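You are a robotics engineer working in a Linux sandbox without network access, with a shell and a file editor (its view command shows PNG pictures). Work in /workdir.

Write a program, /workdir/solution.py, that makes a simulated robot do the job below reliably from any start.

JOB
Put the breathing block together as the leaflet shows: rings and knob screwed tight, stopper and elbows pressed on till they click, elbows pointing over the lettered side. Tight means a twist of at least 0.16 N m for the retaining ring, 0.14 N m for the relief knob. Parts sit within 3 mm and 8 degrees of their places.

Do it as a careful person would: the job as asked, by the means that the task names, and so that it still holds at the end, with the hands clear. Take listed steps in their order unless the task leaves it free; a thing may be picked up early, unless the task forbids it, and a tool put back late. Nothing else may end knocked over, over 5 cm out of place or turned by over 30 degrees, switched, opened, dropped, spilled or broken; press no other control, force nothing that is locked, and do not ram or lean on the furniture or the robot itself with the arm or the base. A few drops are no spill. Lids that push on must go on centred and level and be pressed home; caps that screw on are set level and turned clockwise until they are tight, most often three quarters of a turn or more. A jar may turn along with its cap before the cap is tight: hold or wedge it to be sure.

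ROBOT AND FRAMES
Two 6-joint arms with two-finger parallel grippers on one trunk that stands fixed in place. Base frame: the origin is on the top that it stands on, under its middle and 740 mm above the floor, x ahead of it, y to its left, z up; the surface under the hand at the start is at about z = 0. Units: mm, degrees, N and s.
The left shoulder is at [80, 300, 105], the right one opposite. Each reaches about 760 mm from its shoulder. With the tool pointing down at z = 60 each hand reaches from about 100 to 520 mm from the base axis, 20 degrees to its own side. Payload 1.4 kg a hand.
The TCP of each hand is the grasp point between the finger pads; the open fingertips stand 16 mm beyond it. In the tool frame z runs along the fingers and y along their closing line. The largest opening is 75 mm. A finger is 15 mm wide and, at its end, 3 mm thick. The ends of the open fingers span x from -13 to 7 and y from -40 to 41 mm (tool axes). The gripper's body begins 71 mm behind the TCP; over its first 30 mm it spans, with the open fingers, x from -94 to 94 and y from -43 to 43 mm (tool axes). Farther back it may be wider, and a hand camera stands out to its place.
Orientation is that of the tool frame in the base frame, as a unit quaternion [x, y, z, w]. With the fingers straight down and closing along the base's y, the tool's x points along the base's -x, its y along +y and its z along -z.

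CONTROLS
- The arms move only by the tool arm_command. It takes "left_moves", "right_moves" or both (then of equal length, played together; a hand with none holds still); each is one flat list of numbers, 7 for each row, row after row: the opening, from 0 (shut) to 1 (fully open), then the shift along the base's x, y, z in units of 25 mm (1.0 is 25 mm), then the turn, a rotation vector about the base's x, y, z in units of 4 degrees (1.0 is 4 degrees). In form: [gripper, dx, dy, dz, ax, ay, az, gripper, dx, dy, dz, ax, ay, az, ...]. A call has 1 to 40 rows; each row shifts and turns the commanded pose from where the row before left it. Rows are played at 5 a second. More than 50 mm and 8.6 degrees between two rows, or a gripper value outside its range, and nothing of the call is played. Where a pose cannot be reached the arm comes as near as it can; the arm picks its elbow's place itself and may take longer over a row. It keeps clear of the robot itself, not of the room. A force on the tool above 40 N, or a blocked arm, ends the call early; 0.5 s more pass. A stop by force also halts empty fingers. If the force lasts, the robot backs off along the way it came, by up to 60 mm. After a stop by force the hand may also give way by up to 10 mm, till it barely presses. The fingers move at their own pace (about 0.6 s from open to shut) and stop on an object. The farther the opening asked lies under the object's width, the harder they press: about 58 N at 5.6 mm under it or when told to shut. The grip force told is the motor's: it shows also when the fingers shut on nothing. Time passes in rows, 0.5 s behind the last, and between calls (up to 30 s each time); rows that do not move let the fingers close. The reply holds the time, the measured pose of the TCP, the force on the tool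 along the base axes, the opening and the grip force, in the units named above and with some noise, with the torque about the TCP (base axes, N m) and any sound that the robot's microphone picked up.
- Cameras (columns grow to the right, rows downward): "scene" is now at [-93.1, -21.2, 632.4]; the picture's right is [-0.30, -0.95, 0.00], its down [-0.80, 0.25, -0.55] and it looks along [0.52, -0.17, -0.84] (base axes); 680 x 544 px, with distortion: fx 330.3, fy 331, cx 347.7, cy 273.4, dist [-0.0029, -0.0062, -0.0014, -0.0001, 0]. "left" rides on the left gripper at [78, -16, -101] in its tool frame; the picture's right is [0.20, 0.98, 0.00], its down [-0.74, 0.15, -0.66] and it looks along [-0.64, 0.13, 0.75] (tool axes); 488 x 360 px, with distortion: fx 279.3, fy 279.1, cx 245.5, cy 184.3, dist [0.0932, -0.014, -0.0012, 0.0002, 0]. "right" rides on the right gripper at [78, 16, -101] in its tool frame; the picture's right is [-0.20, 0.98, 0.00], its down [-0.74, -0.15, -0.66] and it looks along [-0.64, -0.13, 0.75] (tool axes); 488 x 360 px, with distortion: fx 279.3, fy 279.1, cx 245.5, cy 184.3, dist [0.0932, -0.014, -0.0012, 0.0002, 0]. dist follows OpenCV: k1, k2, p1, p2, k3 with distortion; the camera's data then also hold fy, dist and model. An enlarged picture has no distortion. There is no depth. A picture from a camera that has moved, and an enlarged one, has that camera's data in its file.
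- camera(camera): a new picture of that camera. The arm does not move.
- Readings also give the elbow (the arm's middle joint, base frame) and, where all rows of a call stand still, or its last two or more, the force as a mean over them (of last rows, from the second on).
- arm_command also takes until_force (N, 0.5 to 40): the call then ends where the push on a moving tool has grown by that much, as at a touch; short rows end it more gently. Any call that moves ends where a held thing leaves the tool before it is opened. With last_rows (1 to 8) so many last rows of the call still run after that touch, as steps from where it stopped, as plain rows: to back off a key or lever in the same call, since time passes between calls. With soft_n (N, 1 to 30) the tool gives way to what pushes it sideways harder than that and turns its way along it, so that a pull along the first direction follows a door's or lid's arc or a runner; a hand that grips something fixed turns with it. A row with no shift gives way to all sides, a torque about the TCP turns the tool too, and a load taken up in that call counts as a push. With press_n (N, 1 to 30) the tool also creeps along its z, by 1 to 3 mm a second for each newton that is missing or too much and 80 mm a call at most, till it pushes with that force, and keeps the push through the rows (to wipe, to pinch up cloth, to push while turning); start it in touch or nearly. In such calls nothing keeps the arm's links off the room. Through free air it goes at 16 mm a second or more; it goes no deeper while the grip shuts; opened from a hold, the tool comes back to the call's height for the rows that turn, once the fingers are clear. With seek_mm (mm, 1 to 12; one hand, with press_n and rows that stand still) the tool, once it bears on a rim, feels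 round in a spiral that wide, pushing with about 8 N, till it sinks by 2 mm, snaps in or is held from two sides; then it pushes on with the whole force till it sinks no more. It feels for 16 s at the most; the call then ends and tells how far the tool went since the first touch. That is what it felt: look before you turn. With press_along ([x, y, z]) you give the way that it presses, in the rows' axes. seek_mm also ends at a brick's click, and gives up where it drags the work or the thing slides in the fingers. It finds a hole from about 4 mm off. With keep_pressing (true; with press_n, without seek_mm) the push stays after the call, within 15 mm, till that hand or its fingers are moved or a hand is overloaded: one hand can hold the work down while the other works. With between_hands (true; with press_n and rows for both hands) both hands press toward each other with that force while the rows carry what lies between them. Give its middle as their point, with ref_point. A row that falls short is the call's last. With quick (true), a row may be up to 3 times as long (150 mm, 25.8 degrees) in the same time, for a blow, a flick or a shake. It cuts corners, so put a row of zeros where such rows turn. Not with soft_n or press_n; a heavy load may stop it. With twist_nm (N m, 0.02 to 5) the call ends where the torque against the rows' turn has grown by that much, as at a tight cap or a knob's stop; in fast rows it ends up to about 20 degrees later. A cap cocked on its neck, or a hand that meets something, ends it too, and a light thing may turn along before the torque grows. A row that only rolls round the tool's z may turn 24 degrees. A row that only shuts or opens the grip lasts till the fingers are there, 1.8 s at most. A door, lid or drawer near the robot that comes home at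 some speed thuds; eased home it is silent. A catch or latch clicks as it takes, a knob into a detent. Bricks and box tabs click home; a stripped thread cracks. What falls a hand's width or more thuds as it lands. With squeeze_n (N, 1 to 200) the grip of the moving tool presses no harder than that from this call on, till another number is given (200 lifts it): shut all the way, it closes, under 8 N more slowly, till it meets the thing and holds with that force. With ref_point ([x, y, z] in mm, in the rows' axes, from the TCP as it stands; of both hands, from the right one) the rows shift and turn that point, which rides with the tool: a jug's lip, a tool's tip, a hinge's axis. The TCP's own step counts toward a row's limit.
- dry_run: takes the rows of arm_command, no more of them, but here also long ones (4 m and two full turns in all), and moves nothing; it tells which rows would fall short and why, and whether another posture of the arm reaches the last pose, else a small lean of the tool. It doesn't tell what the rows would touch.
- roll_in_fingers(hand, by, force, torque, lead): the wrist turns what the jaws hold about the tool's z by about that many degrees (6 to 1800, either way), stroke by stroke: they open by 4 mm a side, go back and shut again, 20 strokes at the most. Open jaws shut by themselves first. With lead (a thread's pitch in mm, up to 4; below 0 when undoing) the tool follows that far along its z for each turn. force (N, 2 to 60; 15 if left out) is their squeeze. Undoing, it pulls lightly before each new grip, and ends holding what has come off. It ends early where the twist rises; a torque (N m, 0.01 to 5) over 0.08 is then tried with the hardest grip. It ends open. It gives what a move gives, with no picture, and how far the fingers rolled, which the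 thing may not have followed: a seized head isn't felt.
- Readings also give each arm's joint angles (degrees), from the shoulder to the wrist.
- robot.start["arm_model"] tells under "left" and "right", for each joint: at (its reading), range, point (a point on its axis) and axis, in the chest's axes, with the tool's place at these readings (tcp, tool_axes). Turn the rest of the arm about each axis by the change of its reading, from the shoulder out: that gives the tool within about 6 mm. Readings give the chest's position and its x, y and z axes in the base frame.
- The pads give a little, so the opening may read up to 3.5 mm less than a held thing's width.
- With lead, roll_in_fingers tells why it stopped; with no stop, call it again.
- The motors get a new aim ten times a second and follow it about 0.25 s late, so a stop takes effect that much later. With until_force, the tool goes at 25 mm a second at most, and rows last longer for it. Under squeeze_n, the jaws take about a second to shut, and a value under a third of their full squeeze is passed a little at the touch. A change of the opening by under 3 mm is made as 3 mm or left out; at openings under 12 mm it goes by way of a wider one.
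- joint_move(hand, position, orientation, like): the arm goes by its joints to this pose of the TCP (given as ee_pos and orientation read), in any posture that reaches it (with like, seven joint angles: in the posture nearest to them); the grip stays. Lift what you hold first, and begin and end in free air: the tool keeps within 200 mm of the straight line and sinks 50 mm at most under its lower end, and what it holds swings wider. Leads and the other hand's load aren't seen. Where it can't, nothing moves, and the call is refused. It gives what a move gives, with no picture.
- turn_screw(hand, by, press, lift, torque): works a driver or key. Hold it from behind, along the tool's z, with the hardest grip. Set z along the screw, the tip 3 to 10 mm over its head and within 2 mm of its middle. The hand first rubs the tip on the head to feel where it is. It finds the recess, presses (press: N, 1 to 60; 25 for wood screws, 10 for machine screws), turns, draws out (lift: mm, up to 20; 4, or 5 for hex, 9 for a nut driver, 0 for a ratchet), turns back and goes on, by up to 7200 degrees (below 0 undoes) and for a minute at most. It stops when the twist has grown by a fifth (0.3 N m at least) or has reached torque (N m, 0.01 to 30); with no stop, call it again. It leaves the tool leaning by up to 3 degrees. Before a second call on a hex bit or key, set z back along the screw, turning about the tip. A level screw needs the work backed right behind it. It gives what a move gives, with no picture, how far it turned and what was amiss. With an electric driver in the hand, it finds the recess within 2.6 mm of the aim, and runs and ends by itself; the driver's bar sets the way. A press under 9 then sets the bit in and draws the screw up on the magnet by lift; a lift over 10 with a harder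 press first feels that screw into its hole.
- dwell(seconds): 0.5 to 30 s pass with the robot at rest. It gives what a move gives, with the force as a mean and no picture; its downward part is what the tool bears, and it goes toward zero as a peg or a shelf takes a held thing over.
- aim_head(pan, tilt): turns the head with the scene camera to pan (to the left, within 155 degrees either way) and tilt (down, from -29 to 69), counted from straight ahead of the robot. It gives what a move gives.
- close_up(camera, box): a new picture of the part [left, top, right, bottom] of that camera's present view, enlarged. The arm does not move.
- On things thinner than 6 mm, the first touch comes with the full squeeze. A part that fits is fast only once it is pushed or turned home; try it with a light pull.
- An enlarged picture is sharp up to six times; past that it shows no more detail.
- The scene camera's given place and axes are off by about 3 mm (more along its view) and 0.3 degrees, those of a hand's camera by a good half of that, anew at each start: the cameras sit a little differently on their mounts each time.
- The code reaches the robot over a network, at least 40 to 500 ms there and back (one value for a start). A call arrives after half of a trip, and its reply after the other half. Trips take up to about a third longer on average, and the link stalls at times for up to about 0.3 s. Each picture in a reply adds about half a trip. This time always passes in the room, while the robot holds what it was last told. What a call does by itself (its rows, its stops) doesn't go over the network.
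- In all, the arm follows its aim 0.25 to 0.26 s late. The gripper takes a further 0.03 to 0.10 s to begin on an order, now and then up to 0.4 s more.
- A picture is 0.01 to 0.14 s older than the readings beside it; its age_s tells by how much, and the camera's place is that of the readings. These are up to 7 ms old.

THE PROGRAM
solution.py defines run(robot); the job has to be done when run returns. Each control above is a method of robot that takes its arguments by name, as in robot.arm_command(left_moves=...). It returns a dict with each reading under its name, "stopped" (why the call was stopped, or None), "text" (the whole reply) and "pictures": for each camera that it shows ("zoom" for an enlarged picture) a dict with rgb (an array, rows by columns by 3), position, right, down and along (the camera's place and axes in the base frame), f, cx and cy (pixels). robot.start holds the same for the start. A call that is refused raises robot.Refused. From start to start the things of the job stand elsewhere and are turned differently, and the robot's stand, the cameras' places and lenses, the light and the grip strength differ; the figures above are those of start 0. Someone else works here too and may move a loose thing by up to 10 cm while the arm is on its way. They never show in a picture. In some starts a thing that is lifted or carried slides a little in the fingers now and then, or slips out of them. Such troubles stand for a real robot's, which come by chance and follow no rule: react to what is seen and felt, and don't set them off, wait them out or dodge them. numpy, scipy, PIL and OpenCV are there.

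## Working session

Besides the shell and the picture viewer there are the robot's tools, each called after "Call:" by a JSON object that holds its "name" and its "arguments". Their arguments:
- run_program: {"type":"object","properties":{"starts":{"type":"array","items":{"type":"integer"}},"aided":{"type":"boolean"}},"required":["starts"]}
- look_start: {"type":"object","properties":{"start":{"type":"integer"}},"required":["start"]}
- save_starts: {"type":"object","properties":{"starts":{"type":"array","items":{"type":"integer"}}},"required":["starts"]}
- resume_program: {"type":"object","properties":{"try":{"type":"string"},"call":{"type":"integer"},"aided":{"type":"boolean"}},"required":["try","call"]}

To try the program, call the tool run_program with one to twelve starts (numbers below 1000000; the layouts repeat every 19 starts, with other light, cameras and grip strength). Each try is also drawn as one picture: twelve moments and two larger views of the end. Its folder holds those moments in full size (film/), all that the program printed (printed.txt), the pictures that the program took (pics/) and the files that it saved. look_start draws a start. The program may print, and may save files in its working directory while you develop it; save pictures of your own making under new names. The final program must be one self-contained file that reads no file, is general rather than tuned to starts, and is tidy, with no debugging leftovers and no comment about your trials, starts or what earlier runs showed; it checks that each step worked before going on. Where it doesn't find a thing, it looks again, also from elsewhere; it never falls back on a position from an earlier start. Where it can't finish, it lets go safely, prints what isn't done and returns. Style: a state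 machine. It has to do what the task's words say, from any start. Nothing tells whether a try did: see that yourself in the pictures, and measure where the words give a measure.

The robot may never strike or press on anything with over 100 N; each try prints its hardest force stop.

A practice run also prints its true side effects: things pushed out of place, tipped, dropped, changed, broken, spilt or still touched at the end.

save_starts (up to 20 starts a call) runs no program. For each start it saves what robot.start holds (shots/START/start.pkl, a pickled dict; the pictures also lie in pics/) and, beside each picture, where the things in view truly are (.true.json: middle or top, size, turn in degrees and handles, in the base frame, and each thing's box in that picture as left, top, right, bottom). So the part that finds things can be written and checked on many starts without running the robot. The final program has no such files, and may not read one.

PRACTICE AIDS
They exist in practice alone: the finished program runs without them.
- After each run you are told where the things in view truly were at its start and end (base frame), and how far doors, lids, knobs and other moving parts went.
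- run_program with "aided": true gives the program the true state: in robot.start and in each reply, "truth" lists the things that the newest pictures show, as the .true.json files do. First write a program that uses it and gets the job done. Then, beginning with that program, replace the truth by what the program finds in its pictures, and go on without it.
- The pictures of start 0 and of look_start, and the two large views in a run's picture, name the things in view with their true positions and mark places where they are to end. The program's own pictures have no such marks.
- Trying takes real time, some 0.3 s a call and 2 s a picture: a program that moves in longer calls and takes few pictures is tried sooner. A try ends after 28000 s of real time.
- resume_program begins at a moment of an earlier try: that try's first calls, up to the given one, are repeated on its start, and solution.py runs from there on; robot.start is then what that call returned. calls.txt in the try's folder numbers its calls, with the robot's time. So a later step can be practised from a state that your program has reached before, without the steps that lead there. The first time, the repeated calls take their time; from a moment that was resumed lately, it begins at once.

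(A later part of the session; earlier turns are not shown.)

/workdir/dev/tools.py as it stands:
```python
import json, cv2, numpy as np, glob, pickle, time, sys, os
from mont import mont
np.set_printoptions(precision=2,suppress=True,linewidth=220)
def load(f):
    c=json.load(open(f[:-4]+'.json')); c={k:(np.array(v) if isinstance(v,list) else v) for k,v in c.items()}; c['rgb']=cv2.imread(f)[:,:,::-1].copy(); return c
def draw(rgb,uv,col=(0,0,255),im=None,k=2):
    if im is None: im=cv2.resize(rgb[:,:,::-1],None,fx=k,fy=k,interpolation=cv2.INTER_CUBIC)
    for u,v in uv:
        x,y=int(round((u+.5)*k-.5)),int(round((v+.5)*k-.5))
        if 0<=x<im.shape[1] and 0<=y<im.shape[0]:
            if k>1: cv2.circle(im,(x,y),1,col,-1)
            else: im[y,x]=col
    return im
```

```bash
cd /workdir && ls; cat build.sh; cat solution.py; wc -l src/*; nproc; free -g
```

```text
build.sh
dev
pics
runs
shots
solution.py
src
start0
tmp
#!/bin/bash
cd /workdir; cat src/*.py > dev/core.py
import sys; sys.path.insert(0,'/workdir/dev')
from dbg import run
   95 src/a_geometry.py
  132 src/b_shapes.py
  236 src/c_vision.py
  118 src/d_parts.py
  227 src/e_arm.py
  144 src/f_bench.py
  209 src/g_survey.py
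  238 src/h_plan.py
  447 src/i_job.py
 1846 total
2
               total        used        free      shared  buff/cache   available
Mem:               3           0           3           0           0           3
Swap:              0           0           0
```

```bash
cd /workdir && cat src/h_plan.py; cat tmp/pl1.py
```

```text
# ---------------------------------------------------------------------------------- planning

YAWS, TILTS = np.arange(0, 360, 10), np.arange(-50, 61, 2.5)
HOVER = 22          # of the fingertips over a part before it is gripped, and of a part over its port
SLACK = 11          # by which the fingers open wider than a part


def gripper_points(opening):
    """Points on the outside of the gripper, in the tool frame."""
    points = [(x, opening / 2 + y, z) for x, z in ((7.2, 12.6), (0, 14.5), (-7, 16.5)) for y in (0, 3)]
    for z, far, thickness in ((6, -12, 4), (-1, -17, 5), (-8, -23, 6), (-15, -30, 8), (-23, -38, 11),
                              (-31, -49, 14), (-40, -66, 18), (-48, -94, 23), (-60, -94, 26)):
        points += [(x, opening / 2 + y, z) for x in np.linspace(8, far, 2 - far // 30) for y in (0, thickness)]
    points += [(x, y, z) for x in (-94, -44, 12) for y in (14, 43) for z in (-69, -120, -180)]
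    points += [(x, y, z) for x, z in ((35, -104), (62, -101), (80, -86), (94, -101), (77, -117)) for y in (8, 28)]
    return np.r_[points, np.multiply(points, (1, -1, 1))]


def grip_place(part):
    """Where a part is gripped, in its own frame, and how wide it is there."""
    kind = part.kind
    if not part.lean:
        return Z * kind.hold, kind.width
    if not kind.round:
        return apply(SPOUT.place, Z * (SPOUT.top - kind.radius) / 2), SPOUT.top + kind.radius
    if abs(part.lean) > 115:
        return Z * (kind.belly + 2), 2 * kind.radius
    return Z * (kind.hold + 3), kind.width


def grip_width(part):
    return grip_place(part)[1]


def grip_turns(part):
    """The bearings of the hand, counted from a part's yaw, at which the fingers fit round it."""
    if part.kind.round and not 0 < abs(part.lean) < 160:
        return YAWS
    return np.array([0, 180] if part.lean else [-90, 75, 90, 105])


def grip_point(part):
    """Where the fingertips reach down to. On a fallen part that is below its axis."""
    point = apply(part.place, grip_place(part)[0])
    point[2] = max(point[2] - 8 * (lean_of(part.place) > 45), part.kind.lowest(part.place) + 2.5)
    return point


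def grip_depth(part):
    """How far the fingertips reach down past the top of a part."""
    return max(post[2] for post in part.posts()) - grip_point(part)[2]


def grasp(part, turn, tilt):
    """The tool pose that grips a part, or a stack of them."""
    turn, tilt = np.broadcast_arrays(turn, tilt)
    corner = 7.3 * abs(np.sin(np.radians(tilt - 15)))       # by which the fingertip's lower corner leads
    return pose(grip_point(part) + np.multiply.outer(corner, Z)) @ hand(yaw_of(part.place) + turn, tilt) @ pose(-TIP)


def stroke_lengths(costs):
    """For each of the yaws, through how many degrees the hand can turn clockwise from it."""
    free = np.array([np.roll(costs < np.inf, steps, 0) for steps in range(1, 22)])
    return 10 * free.cumprod(0).sum(0)


@dataclass
class Plan:
    """An arm takes a part, to mount it on a port or else to put it down in a handier way."""
    cost: float
    arm: Arm = None
    part: Part = None
    place: np.ndarray = None
    turn: float = 0
    tilt: float = 0
    port: str = None
    stand: Part = None


class Planner:
    """Weighs hand poses by how near they come to things and to the arm's limits."""
    RELAY = 5       # the cost of handling a part once more

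    def __init__(self, bench, arms):
        self.bench, self.arms = bench, arms
        self.random = np.random.default_rng(0)
        self.variety = 0        # random cost, so that a grip that has failed is not chosen over and over
        self.daring = 0         # by how much the hand may seem to overlap things

    def strain(self, arm, tools, opening, rise, without, back=0):
        """Cost of each tool pose, to be reached from so far above and back. It is infinite where that can't be done."""
        joints = arm.joints_for(tools)
        room = np.minimum(leeway(joints), leeway(arm.joints_for(along(Z, rise) @ tools @ along(Z, -back))))
        costs, able = np.full(room.shape, np.inf), room > 1.5
        if able.any():
            shell = gripper_points(opening)
            points, reach = apply(tools[able], shell), norm(shell[:, ::2] - TIP[::2], axis=1)
            floor = min(self.bench.ground(tools[able][0, :3, 3]), TRAY_FLOOR)
            gaps = np.minimum(self.bench.distance(points, without), points[..., 2] - floor + 99 * (reach < 30))
            gaps -= 0.025 * reach
            gaps = np.stack([gaps[:, reach < 30].min(1), gaps[:, reach >= 30].min(1)])
            costs[able] = (np.where(gaps > -self.daring, 8 * np.exp(-gaps / 4), np.inf).sum(0) + 4 * np.exp(-room[able] / 6)
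                           + ((joints[able][:, 4:] / (50, 130)) ** 2).sum(1))
        return costs + self.variety * self.random.random(costs.shape)

    def grip_costs(self, arm, part, place=None):
        """Costs by turn and tilt of the hand at a part, or at another place of that part."""
        there = part if place is None else Part(part.kind, place)
        rise = grip_depth(there)
        tools = grasp(there, grip_turns(there)[:, None], TILTS)
        costs = self.strain(arm, tools, grip_width(there) + SLACK, rise + HOVER, [part], 0.4 * (rise + HOVER))
        able = costs < np.inf
        if able.any():
            eyes = apply(tools[able], arm.mount[:3, 3]) + Z * rise
            sight_lines = np.linspace(there.middle, eyes, 20)[1:10]
            costs[able] += np.clip(5 - self.bench.distance(sight_lines, [part]).min(0), 0, 15) ** 2 / 15
        return costs

    def port_costs(self, arm, part, port, tools):
        """Costs of tool poses, listed by yaw, that hold a part at home on its port."""
        kind = part.kind
        costs = self.strain(arm, tools, kind.width + 9, kind.entry - kind.rest + 13, [part, port, *self.bench.stack(port)])
        if kind.joint == "screw":
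            strokes = stroke_lengths(costs)
            costs = np.where(strokes >= 40, 0.3 * costs + 500 / (strokes + 1), np.inf)
        return costs

    def mount_costs(self, arm, part, port):
        """Costs by turn and tilt of mounting a part."""
        home = Part(part.kind, self.bench.seat_of(part.kind, port))
        costs = self.port_costs(arm, part, port, grasp(home, grip_turns(home)[:, None], TILTS))
        costs += ((TILTS - 5) / 14) ** 2
        return costs.min(0, keepdims=True) if part.kind.round else costs

    def plan(self, kind, ports):
        """The next thing to do so that all loose parts of a kind get onto these ports."""
        parts, direct = self.bench.loose(kind), {}
        picks = {(arm, part): self.grip_costs(arm, part) for arm, part in product(self.arms, parts)}
        mounts = {(arm, part, port): self.mount_costs(arm, part, port)
                  for arm, part, port in product(self.arms, parts, ports)}
        for (arm, part, port), mount in mounts.items():
            costs = picks[arm, part] + (np.inf if lean_of(part.place) > 12 else mount)
            turn, tilt = np.unravel_index(costs.argmin(), costs.shape)
            direct[arm, part, port] = Plan(costs.min(), arm, part, part.place, grip_turns(part)[turn], TILTS[tilt], port)

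        def with_the_rest(plan):
            rest = [other.cost for other in direct.values() if other.part is not plan.part and other.port != plan.port]
            return min(plan.cost, 1000) + 0.9 * min([25, *rest])

        best = min(direct.values(), key=with_the_rest)
        for part, giver in product(parts, self.arms) if best.cost > 2 * self.RELAY else ():
            onward = {arm: np.min([mounts[arm, part, port] for port in ports], 0) for arm in self.arms}
            taker = min(self.arms, key=lambda arm: onward[arm].min() + (arm is not giver) * 2)
            for place in part.likenesses():
                best = min(best, self.relay(part, place, giver, taker, onward[taker]), key=lambda plan: plan.cost)
        return best

    def relay(self, part, place, giver, taker, mount):
        """The best way to put a part down so that it can be gripped better."""
        best, kind, found = Plan(np.inf), part.kind, Part(part.kind, place)
        pick, turns = self.grip_costs(giver, part, place), grip_turns(found)
        leans = lean_toward(place, yaw_of(place) + turns)[:, None]
        backward = (np.cos(np.radians(turns)) < 0).astype(int)[:, None]
        for stand in self.stands(part, giver, taker) if pick.min() < np.inf else ():
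            put = self.grip_costs(giver, part, stand.place)
            tilts = TILTS + leans - stand.lean * (1 - 2 * backward)
            askew = abs(wrapped(tilts[..., None] - TILTS))
            if stand.lean:
                costs = put[backward] + askew / 5 + 5 * self.RELAY
            else:
                onward = (put if taker is giver else self.grip_costs(taker, part, stand.place)) + mount
                put = put.min(0) if kind.round or found.lean else put[:, None]
                costs = put + self.askew_cost(kind, askew) + onward.min()
            costs = costs + pick[..., None] + (TILTS / 40) ** 2 + self.RELAY
            turn, tilt, _ = np.unravel_index(costs.argmin(), costs.shape)
            if costs.min() < best.cost:
                best = Plan(costs.min(), giver, part, place, turns[turn], TILTS[tilt], stand=stand)
        return best

    @staticmethod
    def askew_cost(kind, degrees):
        """The cost of letting a part go while it leans."""
        return 12 * degrees / kind.tipping + 45 * (degrees / kind.tipping) ** 2

    def stands(self, part, giver, taker):
        """How a part may be put down: upright, or, if it has fallen, also on its side and across the arm."""
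        kind = part.kind
        for spot in self.free_spots(part, giver, taker):
            for yaw in YAWS[:1] if kind.round else YAWS[::3]:
                yield Part(kind, pose(spot, Z * yaw))
        for spot in self.free_spots(part, giver, giver) if part.lean else ():
            for yaw, lean in product((-100, 100), (95,) if kind.round else (-90, 90)):
                stance = about(Z, bearing(spot - giver.foot[:3, 3]) + yaw) @ about(Y, lean)
                yield Part(kind, kind.grounded(pose(spot) @ stance, spot[2]))

    def free_spots(self, part, giver, taker):
        """Roomy places on the trays, or on the table between the things and the arms, near to both arms."""
        bench = self.bench
        hull = cv2.convexHull(np.float32([thing[:2, 3] for thing in (bench.block, *bench.trays, *bench.feet)]))
        spots = np.array([spot + Z * bench.ground(spot) for spot in table_grid(20) if spot[0] > 130])
        spots = spots[[z == TRAY_FLOOR or (z == 0 and cv2.pointPolygonTest(hull, (x, y), False) > 0) for x, y, z in spots]]
        room = bench.distance(spots, [part]) - part.kind.radius
        costs = np.where(room > 15, 20 * np.exp(-room / 25) + (spots[:, 2] == 0), np.inf)
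        for arm in (giver, taker):
            costs += ((norm(spots - arm.foot[:3, 3], axis=1) - 310) / 120) ** 4
        for _ in range(4):
            spot = spots[costs.argmin()]
            if costs.min() < np.inf:
                yield spot
            costs[norm(spots - spot, axis=1) < 70] = np.inf

    def outlooks(self, arm, point, count):
        """Joint angles, as unlike as may be, from which the hand's camera sees a point from well clear of things."""
        yaw, tilt, distance = self.random.uniform((-100, -15, 180), (100, 30, 460), (2000, 3)).T
        tools = hand(bearing(point - arm.foot[:3, 3]) + yaw, tilt)
        tools[:, :3, 3] = point - (tools @ arm.mount @ along(Z, distance))[:, :3, 3]
        joints = arm.joints_for(tools)
        able = np.flatnonzero((leeway(joints) > 3) & (tools[:, 2, 3] > 125))
        able = able[self.bench.distance(apply(tools[able], gripper_points(FULL_OPENING))).min(1, initial=99) > 45]
        joints = joints[able[np.argsort(distance[able])[:45]]]
        chosen = list(joints[:1])
        while 0 < len(chosen) < count:
            chosen.append(joints[norm((joints[:, None] - chosen) / (8, 10, 15, 10, 12, 50), axis=2).min(1).argmax()])
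        return sorted(chosen, key=lambda angles: angles[5])

    def low_way(self, arm, joints, part, held):
        """Stations that carry a part to joint angles, no higher over things than need be."""
        ends = arm.tool_at(np.array([arm.wanted, joints]))
        shell = np.vstack([gripper_points(arm.width),
                           *(apply(held, piece.edges(X * 500, 8)[0]) for piece in part.kind.shape.pieces)])
        for level in ends[:, 2, 3].max() + np.arange(5, 100, 15):
            lifted = arm.joints_for(along(Z, level - ends[:, 2, 3]) @ ends)
            points = apply(arm.tool_at(np.linspace(*lifted, 40)), shell)
            if leeway(lifted).min() > 1 and min(self.bench.distance(points, [part]).min(), points[..., 2].min() - 8) > 15:
                return [arm.wanted, *lifted, joints]
        return arm.high_way(joints)
import sys; sys.path.insert(0,'dev')
from core import *
from tools import *
class R: start=pickle.load(open('shots/0/start.pkl','rb'))
def benches():
    F=pickle.load(open('tmp/furn.pkl','rb')); C=pickle.load(open('tmp/cands1.pkl','rb')); B={}
    for s in (3,4,9,13): B[s]=(F[s][1],F[s][0],F[s][2],[(k,P,m,None) for s2,f,k,P,m,kept in C if s2==s and kept])
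    for f in sorted(glob.glob('runs/*/bench.pkl')):
        b=pickle.load(open(f,'rb'))[0]
        if len(b[3])==16 and not any(p[3] for p in b[3]): B[int(f.split('start')[1].split('/')[0])%19]=b
    return B
if __name__=='__main__':
  B=benches()
  for s in list(map(int,sys.argv[1:])) or sorted(B):
    j=Job(R); b=j.bench; b.block,b.trays,b.leaflet,ps=B[s]; b.parts=[Part(KINDS[k],P,m,port) for k,P,m,port in ps]; o=[]; t0=time.time()
    for it in range(45):
        st=b.open_steps()
        if not st: break
        k=st[0][0]
        for j.planner.daring in (0,3,6):
            p=j.planner.plan(k,[q for kk,q in st if kk is k])
            if p.cost<np.inf: break
        if p.cost==np.inf:
            o.append('!!!NO '+k.name); q=b.loose(k)[0]; q.port=st[0][1]; b.set_block(b.block); continue
        o.append('%s%s%s%d:%.0f'%(p.part.kind.name.split()[1][:4],">" if p.port else "_" if p.stand.lean else "~",p.arm.side[0].upper(),p.tilt,p.cost))
        if p.port: p.part.port=p.port; b.set_block(b.block)
        else: p.part.place=p.stand.place
    print(s,'%ds'%(time.time()-t0),' '.join(o),flush=True)
```

```bash
cd /workdir && cat src/i_job.py
```

```text
# ---------------------------------------------------------------------------------- the job

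State = Enum("State", "SURVEY CALIBRATE SEARCH CHOOSE APPROACH GRASP UNSCREW LIFT SET_DOWN CARRY ALIGN INSERT "
                      "SCREW PRESS RELEASE CHECK RECOVER FINISH DONE")


class Job:
    """The state machine. Each state is a method that returns the next state, or raises a Setback."""
    SEEN = 0.5                      # least merit of a part in a close look
    TOUCH, SHOVE = 5.5, 33          # upward force that tells a touch, and the most that a press fit is given
    SNUG, TIGHT = 0.14, 0.35        # twists as read, which have the joints' friction in them
    PITCH, THREAD = 2.4, 7.2        # of the screw caps, and how far over their rest they meet the thread
    NUDGES = ((0, 0), (0, 0), (1.3, 0), (-1.3, 0), (0, 1.3), (0, -1.3))
    SETBACKS_A_STEP = 20            # a failed attempt counts twice, a change of grip once

    def __init__(self, robot):
        self.arms = [Arm(robot, side) for side in ("left", "right")]
        self.bench = Bench([arm.foot for arm in self.arms])
        self.surveyor, self.planner = Survey(robot, self.bench), Planner(self.bench, self.arms)
        self.plan = self.arm = self.part = None
        self.held = None        # pose of the gripped part in the tool frame
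        self.hover = None       # height at which the lowered tool is clear of things again
        self.block = None       # the block as the working hand sees it
        self.spin = 0           # yaw of the gripped part on its port
        self.threaded = False   # whether the gripped cap may be on its thread
        self.misses = self.fumbles = self.setbacks = 0
        self.sought, self.fewest_open = [], np.inf

    def run(self):
        state = State.SURVEY
        while state is not State.DONE:
            try:
                state = getattr(self, state.name.lower())()
            except Setback as setback:
                print(f"{state.name}: {setback}")
                self.setbacks += 1
                state = State.RECOVER if self.setbacks < 1.5 * self.SETBACKS_A_STEP else State.FINISH

    # ------------------------------------------------------------------ looking round and choosing

    def survey(self):
        for arm in self.arms:
            arm.park()
        if self.setbacks > self.SETBACKS_A_STEP:
            return State.FINISH
        self.surveyor.update()
        return State.CHOOSE if all(arm.calibrated for arm in self.arms) else State.CALIBRATE

    def calibrate(self):
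        """Learn where an arm truly is, from how its camera sees the block in several postures."""
        arm, block = next(arm for arm in self.arms if not arm.calibrated), self.bench.block
        looks = []
        for joints in self.planner.outlooks(arm, apply(block, Z * 50), 6):
            if looks:
                arm.go(sweep([arm.wanted, (arm.wanted + joints) / 2 + RISE, joints]))
            else:
                arm.travel(joints)
                arm.find_mount()
            looks.append((arm.joints, arm.backlash, arm.tool, arm.look(self.bench.covers())))
        for shift, turn, count in ((20, 3, 1), (6, 1.5, 3), (3, 1, 6), (2, 0.5, 6)):
            sightings = []
            for joints, backlash, tool, view in looks:
                guess = tool @ inv(arm.tool_at(joints, backlash=backlash)) @ block
                fit = view.locate(BLOCK, guess, (shift, shift, min(shift, 12), turn, turn, turn), Z * 50, 3, 3)
                sightings.append((fit.score, (joints, backlash, block @ inv(fit.place) @ tool)))
            sightings = [sighting for score, sighting in sorted(sightings, key=lambda s: -s[0])[:count] if score > 0.22]
            misses = arm.calibrate(sightings) if sightings else []
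        if looks and (len(misses) < 4 or np.median(misses) > 1.5):
            arm.errors *= 0
            raise Setback(f"the {arm.side} hand does not see the block well")
        arm.calibrated = True
        return State.SURVEY

    def search(self):
        """Look with the hand cameras for parts that the scene camera does not show."""
        bench = self.bench
        for thing, shift in product((*bench.trays, bench.block), (X * -90, X * 90)):
            point = thing[:3, 3] + shift
            arm = min(self.arms, key=lambda arm: abs(norm(point - arm.foot[:3, 3]) - 300))
            for joints in self.planner.outlooks(arm, point, 2) if bench.lacking() else ():
                arm.travel(joints)
                self.surveyor.find_parts([arm.look()], hidden=True)
            arm.park()
        return State.CHOOSE

    def choose(self):
        steps = self.bench.open_steps()
        self.setbacks = 0 if len(steps) < self.fewest_open else self.setbacks + 1
        self.fewest_open = min(self.fewest_open, len(steps))
        if not steps:
            return State.FINISH
        kind = steps[0][0]
        lacking, sought, self.sought = self.bench.lacking(), self.sought, self.bench.lacking()
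        if lacking and lacking != sought:
            return State.SEARCH
        if not self.bench.loose(kind):
            self.setbacks += 4
            raise Setback(f"no {kind.name} is to be seen")
        self.planner.variety = max(self.setbacks / 2 - 1, 0)
        for self.planner.daring in (0, 3, 6):
            self.plan = self.planner.plan(kind, [port for other, port in steps if other is kind])
            if self.plan.cost < np.inf:
                break
        else:
            self.surveyor.mistakes += map(copy, self.bench.loose(kind))
            raise Setback(f"no hand can get at the {kind.name}")
        self.arm, self.part = self.plan.arm, self.plan.part
        self.part.place, self.block, self.misses = self.plan.place, self.bench.block, 0
        return State.APPROACH

    # ------------------------------------------------------------------ taking a part

    def approach(self):
        """Hover over the part, see just where it is, and suit the tilt of the hand to that."""
        arm, part, plan = self.arm, self.part, self.plan
        arm.opening = min(2 * part.kind.radius + 2 * SLACK, FULL_OPENING)
        arm.travel(arm.joints_for(self.at_part(self.rise() + HOVER)))
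        self.hover = arm.goal[2, 3]
        self.see_part((5, 5, 3, 1, 1))
        costs = self.planner.grip_costs(arm, part)[grip_turns(part) == plan.turn][0]
        plan.tilt = TILTS[np.argmin(np.minimum(costs, 35) + 1.5 * abs(TILTS - plan.tilt))]
        arm.opening = min(grip_width(part) + SLACK, FULL_OPENING)
        arm.move(self.at_part(self.rise() + 3))
        arm.settle()
        self.see_part((1.5, 1.5, 1, 0.3, 0.3))
        return State.GRASP

    def grasp(self):
        arm, part = self.arm, self.part
        for rise in (self.rise() - 4, 3, 0):
            arm.move(self.at_part(rise), 5, free=False)
            if arm.force[2] > self.TOUCH:
                if change(self.at_part(0), arm.tool)[2] < 4.5:
                    break
                raise Setback(f"the fingers met something beside the {part.kind.name}")
        fast = part.kind.joint != "loose" and self.bench.port_under(part)
        arm.grip(0, 200 if fast else 20)
        self.feel_held()
        held, pinch = inv(arm.tool) @ part.place, grip_place(part)[0]
        if part.lean and not part.kind.round:
            squared = aligning(held[:3, 1], held[:3, 1] * Y)
        else:
            squared = aligning(held[:3, 2], held[:3, 2] * (X + Z))
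        self.held = pose(apply(held, pinch) * (X + Z)) @ squared @ pose(-apply(held, pinch)) @ held
        return State.UNSCREW if fast and part.kind.joint == "screw" else State.LIFT

    def unscrew(self):
        """Take off a cap that is not known to sit right: turn it back for as long as it resists a light pull."""
        arm = self.arm
        self.plan.port, self.threaded = self.bench.port_under(self.part), True
        self.see_block()
        self.spin = yaw_of(inv(self.block) @ arm.tool @ self.held)
        last, first = self.stroke_ends()
        for _ in range(2 + int(1200 / (last - first))):
            height = self.foot()[2]
            arm.move(self.at_port(height + 9), 3, free=False)
            if arm.force[2] > -self.TOUCH and self.foot()[2] > height + 5:
                self.threaded = False
                return State.LIFT
            arm.move(self.at_port(height), 3, free=False)
            self.regrip(height, first)
            self.spin_to(last, height + 1, (last - first) / 360 * self.PITCH)
        raise Setback(f"the {self.part.kind.name} does not come off")

    def lift(self):
        self.arm.move(along(Z, self.hover - self.arm.goal[2, 3]) @ self.arm.goal, 8)
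        self.see_held()
        return State.CARRY if self.plan.port else State.SET_DOWN

    def set_down(self):
        """Put the gripped part down on its planned spot, as nearly in the planned stance as the hand can."""
        arm, kind, stand = self.arm, self.part.kind, self.plan.stand
        floor = kind.lowest(stand.place)
        tools = hand(YAWS[:, None], TILTS)
        places = tools @ self.held
        tools[..., :3, 3] = stand.middle - apply(places, kind.middle)
        tools[..., 2, 3] = [floor - kind.lowest(place) for place in places[0]]
        costs = self.planner.strain(arm, tools, arm.width + SLACK, self.rise() + HOVER, [self.part])
        askew = lean_of(inv(stand.place) @ places)
        costs += askew / 5 if stand.lean else self.planner.askew_cost(kind, askew)
        if not kind.round:
            costs += (wrapped(bearing(places[..., 1]) - bearing(stand.place[:, 1])) / 6) ** 2
        if costs.min() == np.inf:
            raise Setback(f"the {kind.name} can't be put down there")
        tool = tools[np.unravel_index(costs.argmin(), costs.shape)]
        self.bring(along(Z, 15) @ tool)
        self.hover = tool[2, 3] + self.rise() + HOVER
        with suppress(Setback):
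            self.see_held()
        tool = along(Z, floor - kind.lowest(tool @ self.held)) @ tool
        arm.move(along(Z, 7) @ tool)
        unloaded = arm.force[2]
        for rise in np.arange(5, -8, -1.5):
            arm.move(along(Z, rise) @ tool, free=False)
            if arm.force[2] > max(unloaded + 2.5, 3.5):
                break
        self.let_go()
        print(f"The {kind.name} is put down for a new grip.")
        return State.SURVEY

    # ------------------------------------------------------------------ mounting it

    def carry(self):
        kind, port = self.part.kind, self.plan.port
        spins = YAWS if kind.round else np.array([0, -2, 2])
        costs = self.planner.port_costs(self.arm, self.part, port, self.at_port(kind.rest, spins))
        if costs.min() == np.inf:
            raise Setback(f"the {kind.name} can't be mounted in this grip")
        self.spin = spins[np.argmin(costs + (0 if kind.round else abs(spins)))]
        tops = [part.kind.rest + part.kind.height for part in self.bench.stack(port)]
        self.bring(self.at_port(max([kind.entry + 5, *tops]) + 8))
        self.see_block()
        self.see_held()
        return State.ALIGN

    def align(self):
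        """Come down over the port in steps, measuring the port and the part anew after each."""
        for gap in (7, 3):
            self.arm.move(self.at_port(self.part.kind.entry + gap), 6)
            self.arm.settle()
            self.see_held()
            self.see_block()
        miss = change(self.arm.tool, self.at_port(self.foot()[2]))
        if norm(self.foot()[:2]) > 3 or norm(miss[3:]) > 3:
            return self.try_again(f"the {self.part.kind.name} is not in line with its port")
        return State.INSERT

    def insert(self):
        """Lower the part till it is all but home, or till it stands on something."""
        arm, kind = self.arm, self.part.kind
        tips = apply(self.at_port(0), gripper_points(0))[:, 2].min()
        end = {"loose": max(kind.rest + 1, PORTS[self.plan.port].top + 3 - tips),
               "screw": kind.rest + self.THREAD + 1, "press": kind.rest + 5}[kind.joint]
        height = kind.entry + 3
        for stage in np.linspace(kind.entry - 3.5, min(end, kind.entry - 4), 2 + int((kind.entry - end) / 8)):
            arm.go(arm.joints_for(self.at_port(np.linspace(height, stage, 5)[1:])), free=False)
            height = stage
            if arm.force[2] > self.TOUCH or self.foot()[2] > height + 3:
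                if self.foot()[2] < max(end + 1.5, kind.rest + 4.5):
                    break
                return self.try_again(f"the {kind.name} stands {self.foot()[2] - kind.rest:.0f} mm high")
        return {"loose": State.RELEASE, "screw": State.SCREW, "press": State.PRESS}[kind.joint]

    def screw(self):
        """Turn the cap clockwise under a light push: fast along its thread, slowly near the end, in small steps once snug."""
        arm, kind = self.arm, self.part.kind
        self.misses, self.threaded = 0, True
        first, last = self.spin, self.stroke_ends()[1]
        turned, snug, twists = 0, 0, []
        arm.grip(0, 40)
        while turned < 2000:
            left = 360 * self.THREAD / self.PITCH - turned
            height = kind.rest + self.PITCH * max(left, 0) / 360
            if self.spin < last + 4:
                self.regrip(height, first)
            spin, angle = self.spin, 3 if snug else min(np.clip(left - 50, 10, 70), self.spin - last)
            stopped = self.spin_to(spin - angle, height - 2, -self.PITCH * angle / 360, 0.15 if angle > 10 else None)
            turned += max(spin - self.spin, 3)
            if angle <= 10 and arm.moment[2] > self.TIGHT:
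                twists.append(arm.moment[2])
            if sum(twists) > 2 * self.TIGHT:
                print(f"The {kind.name} reads {max(twists):.2f} N m after {turned:.0f} degrees.")
                return State.RELEASE
            snug = 8 if stopped or arm.moment[2] > self.SNUG else max(snug - 1, 0)
        raise Setback(f"the {kind.name} does not get tight")

    def press(self):
        """Push the part down with a hard grip till it clicks."""
        arm, kind = self.arm, self.part.kind
        arm.grip(0)
        for height in np.arange(kind.rest + 2, kind.rest - 40, -3):
            arm.move(self.at_port(height), free=False)
            clicked = arm.reply.get("heard") in ("snap", "click")
            if clicked or arm.force[2] > self.SHOVE:
                break
        arm.move(self.at_port(kind.rest), 4, free=False)
        if not clicked:
            return self.try_again(f"the {kind.name} did not click")
        return State.RELEASE

    def release(self):
        self.hover = max(self.hover, self.arm.goal[2, 3] + self.rise() + 5)
        self.let_go()
        return State.CHECK

    def check(self):
        """See whether the part sits where it should. One that is fast and can't be seen well counts as home."""
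        bench, part, port = self.bench, self.part, self.plan.port
        part.place = bench.seat_of(part.kind, port)
        with suppress(Setback):
            self.see_block()
        home = Part(part.kind, self.block @ inv(bench.block) @ part.place)
        view = self.arm.look([Placed(bench.block_shape(), self.block)], home.middle, part.kind.size + 12)
        seen = sight(view, home, (0.5, 0.5, 3, 2, 2), close=True)
        part.place = bench.block @ inv(self.block) @ seen.place
        if not (bench.is_home(part, port) if seen.merit > self.SEEN else part.kind.joint != "loose"):
            raise Setback(f"the {part.kind.name} does not sit right on the {port} port")
        part.port = port
        print(f"The {part.kind.name} is on the {port} port.")
        return State.SURVEY

    # ------------------------------------------------------------------ setbacks and the end

    def recover(self):
        """Draw the hand back. A loose part that it still holds is put down on a free spot first."""
        arm, part = self.arm, self.part
        if self.held is not None and arm.width > 3 and not self.threaded:
            self.withdraw()
            self.plan.port, self.misses, self.fumbles = None, 0, self.fumbles + 1
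            for spot in islice(self.planner.free_spots(part, arm, arm), self.fumbles - 1, None):
                self.plan.stand = Part(part.kind, pose(spot, Z * yaw_of(part.place)))
                return State.SET_DOWN
        if arm and arm.opening == 0:
            self.let_go()
        self.withdraw()
        return State.SURVEY

    def finish(self):
        with suppress(Setback):
            if self.arm and self.arm.opening == 0:
                self.let_go()
            for arm in self.arms:
                arm.park()
        steps = self.bench.open_steps()
        for kind, port in steps:
            print(f"Not done: the {kind.name} on the {port} port.")
        if not steps:
            print("The breathing block is put together.")
        return State.DONE

    # ------------------------------------------------------------------ helpers of the states

    def rise(self):
        return grip_depth(self.part)

    def at_part(self, rise):
        return along(Z, rise) @ grasp(self.part, self.plan.turn, self.plan.tilt)

    def at_port(self, height, spin=None):
        """The tool pose that holds the part's foot at a height over its port. Each miss shifts the aim a little."""
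        tool = (self.block @ PORTS[self.plan.port].place @ along(Z, height)
                @ about(Z, self.spin if spin is None else spin) @ inv(self.held))
        return tool @ pose((*self.NUDGES[self.misses], 0))

    def foot(self):
        """Where the foot of the gripped part is, from the table under its port."""
        return (inv(self.block @ PORTS[self.plan.port].place) @ self.arm.tool @ self.held)[:3, 3]

    def bring(self, tool):
        """Carry the gripped part, low and slowly, till the tool is at a pose."""
        arm, self.hover = self.arm, None
        arm.go(sweep(self.planner.low_way(arm, arm.joints_for(tool), self.part, self.held), 22))
        self.hover = tool[2, 3]

    def stroke_ends(self):
        """The spins between which the hand can turn the cap on its port, the anticlockwise end first."""
        kind, port = self.part.kind, self.plan.port
        costs = self.planner.strain(self.arm, self.at_port(kind.rest, self.spin + YAWS), kind.width + 9, self.THREAD,
                                    [self.part, port, *self.bench.stack(port)])
        return self.spin + stroke_lengths(costs[::-1])[-1], self.spin - max(stroke_lengths(costs)[0], 20)

    def spin_to(self, spin, height, climb=0, twist=None):
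        """Turn the hand about the port's axis. Tell whether a growing twist has stopped it."""
        shares = np.linspace(0, 1, 2 + int(abs(spin - self.spin) / 6.5))[1:]
        path = self.arm.joints_for(self.at_port(height + climb * shares, self.spin + (spin - self.spin) * shares))
        stopped = self.arm.follow(path, **({"twist_nm": twist} if twist else {}))
        if stopped and "torque" not in stopped:
            raise Setback(stopped)
        self.spin = spin + wrapped(yaw_of(inv(self.block) @ self.arm.goal @ self.held) - spin)
        return bool(stopped)

    def regrip(self, height, spin):
        self.arm.grip(self.part.kind.width + 10)
        self.spin_to(spin, height)
        self.arm.grip(0, 40)
        self.feel_held()

    def try_again(self, trouble):
        if self.misses + 1 == len(self.NUDGES):
            raise Setback(trouble)
        print(f"Lifting to try again: {trouble}.")
        self.arm.move(along(Z, self.hover - self.arm.goal[2, 3]) @ self.arm.goal, 5)
        self.misses += 1
        self.see_held()
        return State.ALIGN

    def see_part(self, doubt):
        part = self.part
        covers = [Placed(BLOCK, self.bench.block), *self.bench.covers(part)]
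        seen = sight(self.arm.look(covers, part.middle, part.kind.size + 2 * doubt[0] + 6), part, doubt, close=True)
        if seen.merit < self.SEEN or norm(change(part.place, seen.place)[3:]) > 25:
            part.hidden = False
            self.surveyor.mistakes.append(copy(part))
            raise Setback(f"the {part.kind.name} is not where it was")
        part.place = seen.place

    def feel_held(self):
        if abs(self.arm.width + 1 - grip_width(self.part)) > 4:
            raise Setback(f"the fingers are {self.arm.width:.0f} mm apart, which does not fit the {self.part.kind.name}")

    def see_held(self):
        """Measure how the part sits in the fingers. If it is not about where it was, it may have slid."""
        arm, kind = self.arm, self.part.kind
        self.feel_held()
        picture = arm.look((), apply(arm.tool @ self.held, kind.middle), kind.size + 10).picture
        tool = about(Y, -lean_toward(self.held, 0))     # a pose of the tool in which the part is upright
        view, place = View(picture, tool @ arm.mount, [Placed(Fingers(arm.width), tool)]), tool @ self.held
        turn = 0 if kind.round else 2
        seen = sight(view, Part(kind, place), (1.5, 0.8, 1.5, 0.5, 2, turn), close=True)
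        slid = max((sight(view, Part(kind, changed(place, np.r_[0, 0, 0, Y * lean], Z * kind.hold)),
                          (4, 1, 5, 2, 6, 2 * turn), close=True) for lean in (-12, 0, 12)), key=lambda part: part.merit)
        seen = slid if slid.merit > 1.15 * seen.merit else seen
        if seen.merit < 0.9 * self.SEEN:
            raise Setback(f"the {kind.name} does not sit in the fingers as it should")
        self.held = inv(tool) @ seen.place
        if norm(change(place, seen.place)[3:]) > 25:
            raise Setback(f"the {kind.name} has turned in the fingers")

    def see_block(self):
        """Measure where the block is from the hand, by its ports and what is mounted on them."""
        bench = self.bench
        place = self.part.place if self.held is None else self.arm.tool @ self.held
        middle = apply(PORTS[self.plan.port].place, Z * 55)
        view = self.arm.look([Placed(self.part.kind.shape, place)])
        fit = view.locate(bench.block_shape(), self.block, (2, 2, 0.7, 0.3, 0.3, 0.5), middle, 2.5)
        if fit.score < 0.18:
            raise Setback("the block is not where it was")
        self.block = fit.place

    def let_go(self):
        if self.held is not None:
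            self.part.place, self.part.hidden = self.arm.tool @ self.held, False
        self.arm.grip(max(self.arm.width, grip_width(self.part)) + 9)
        self.held, self.threaded, self.fumbles = None, False, 0
        self.withdraw()

    def withdraw(self):
        """Go straight up from among the things."""
        hover, self.hover = self.hover, None
        if hover is not None:
            self.arm.move(along(Z, hover - self.arm.goal[2, 3]) @ self.arm.goal, 6)


def run(robot):
    Job(robot).run()
```

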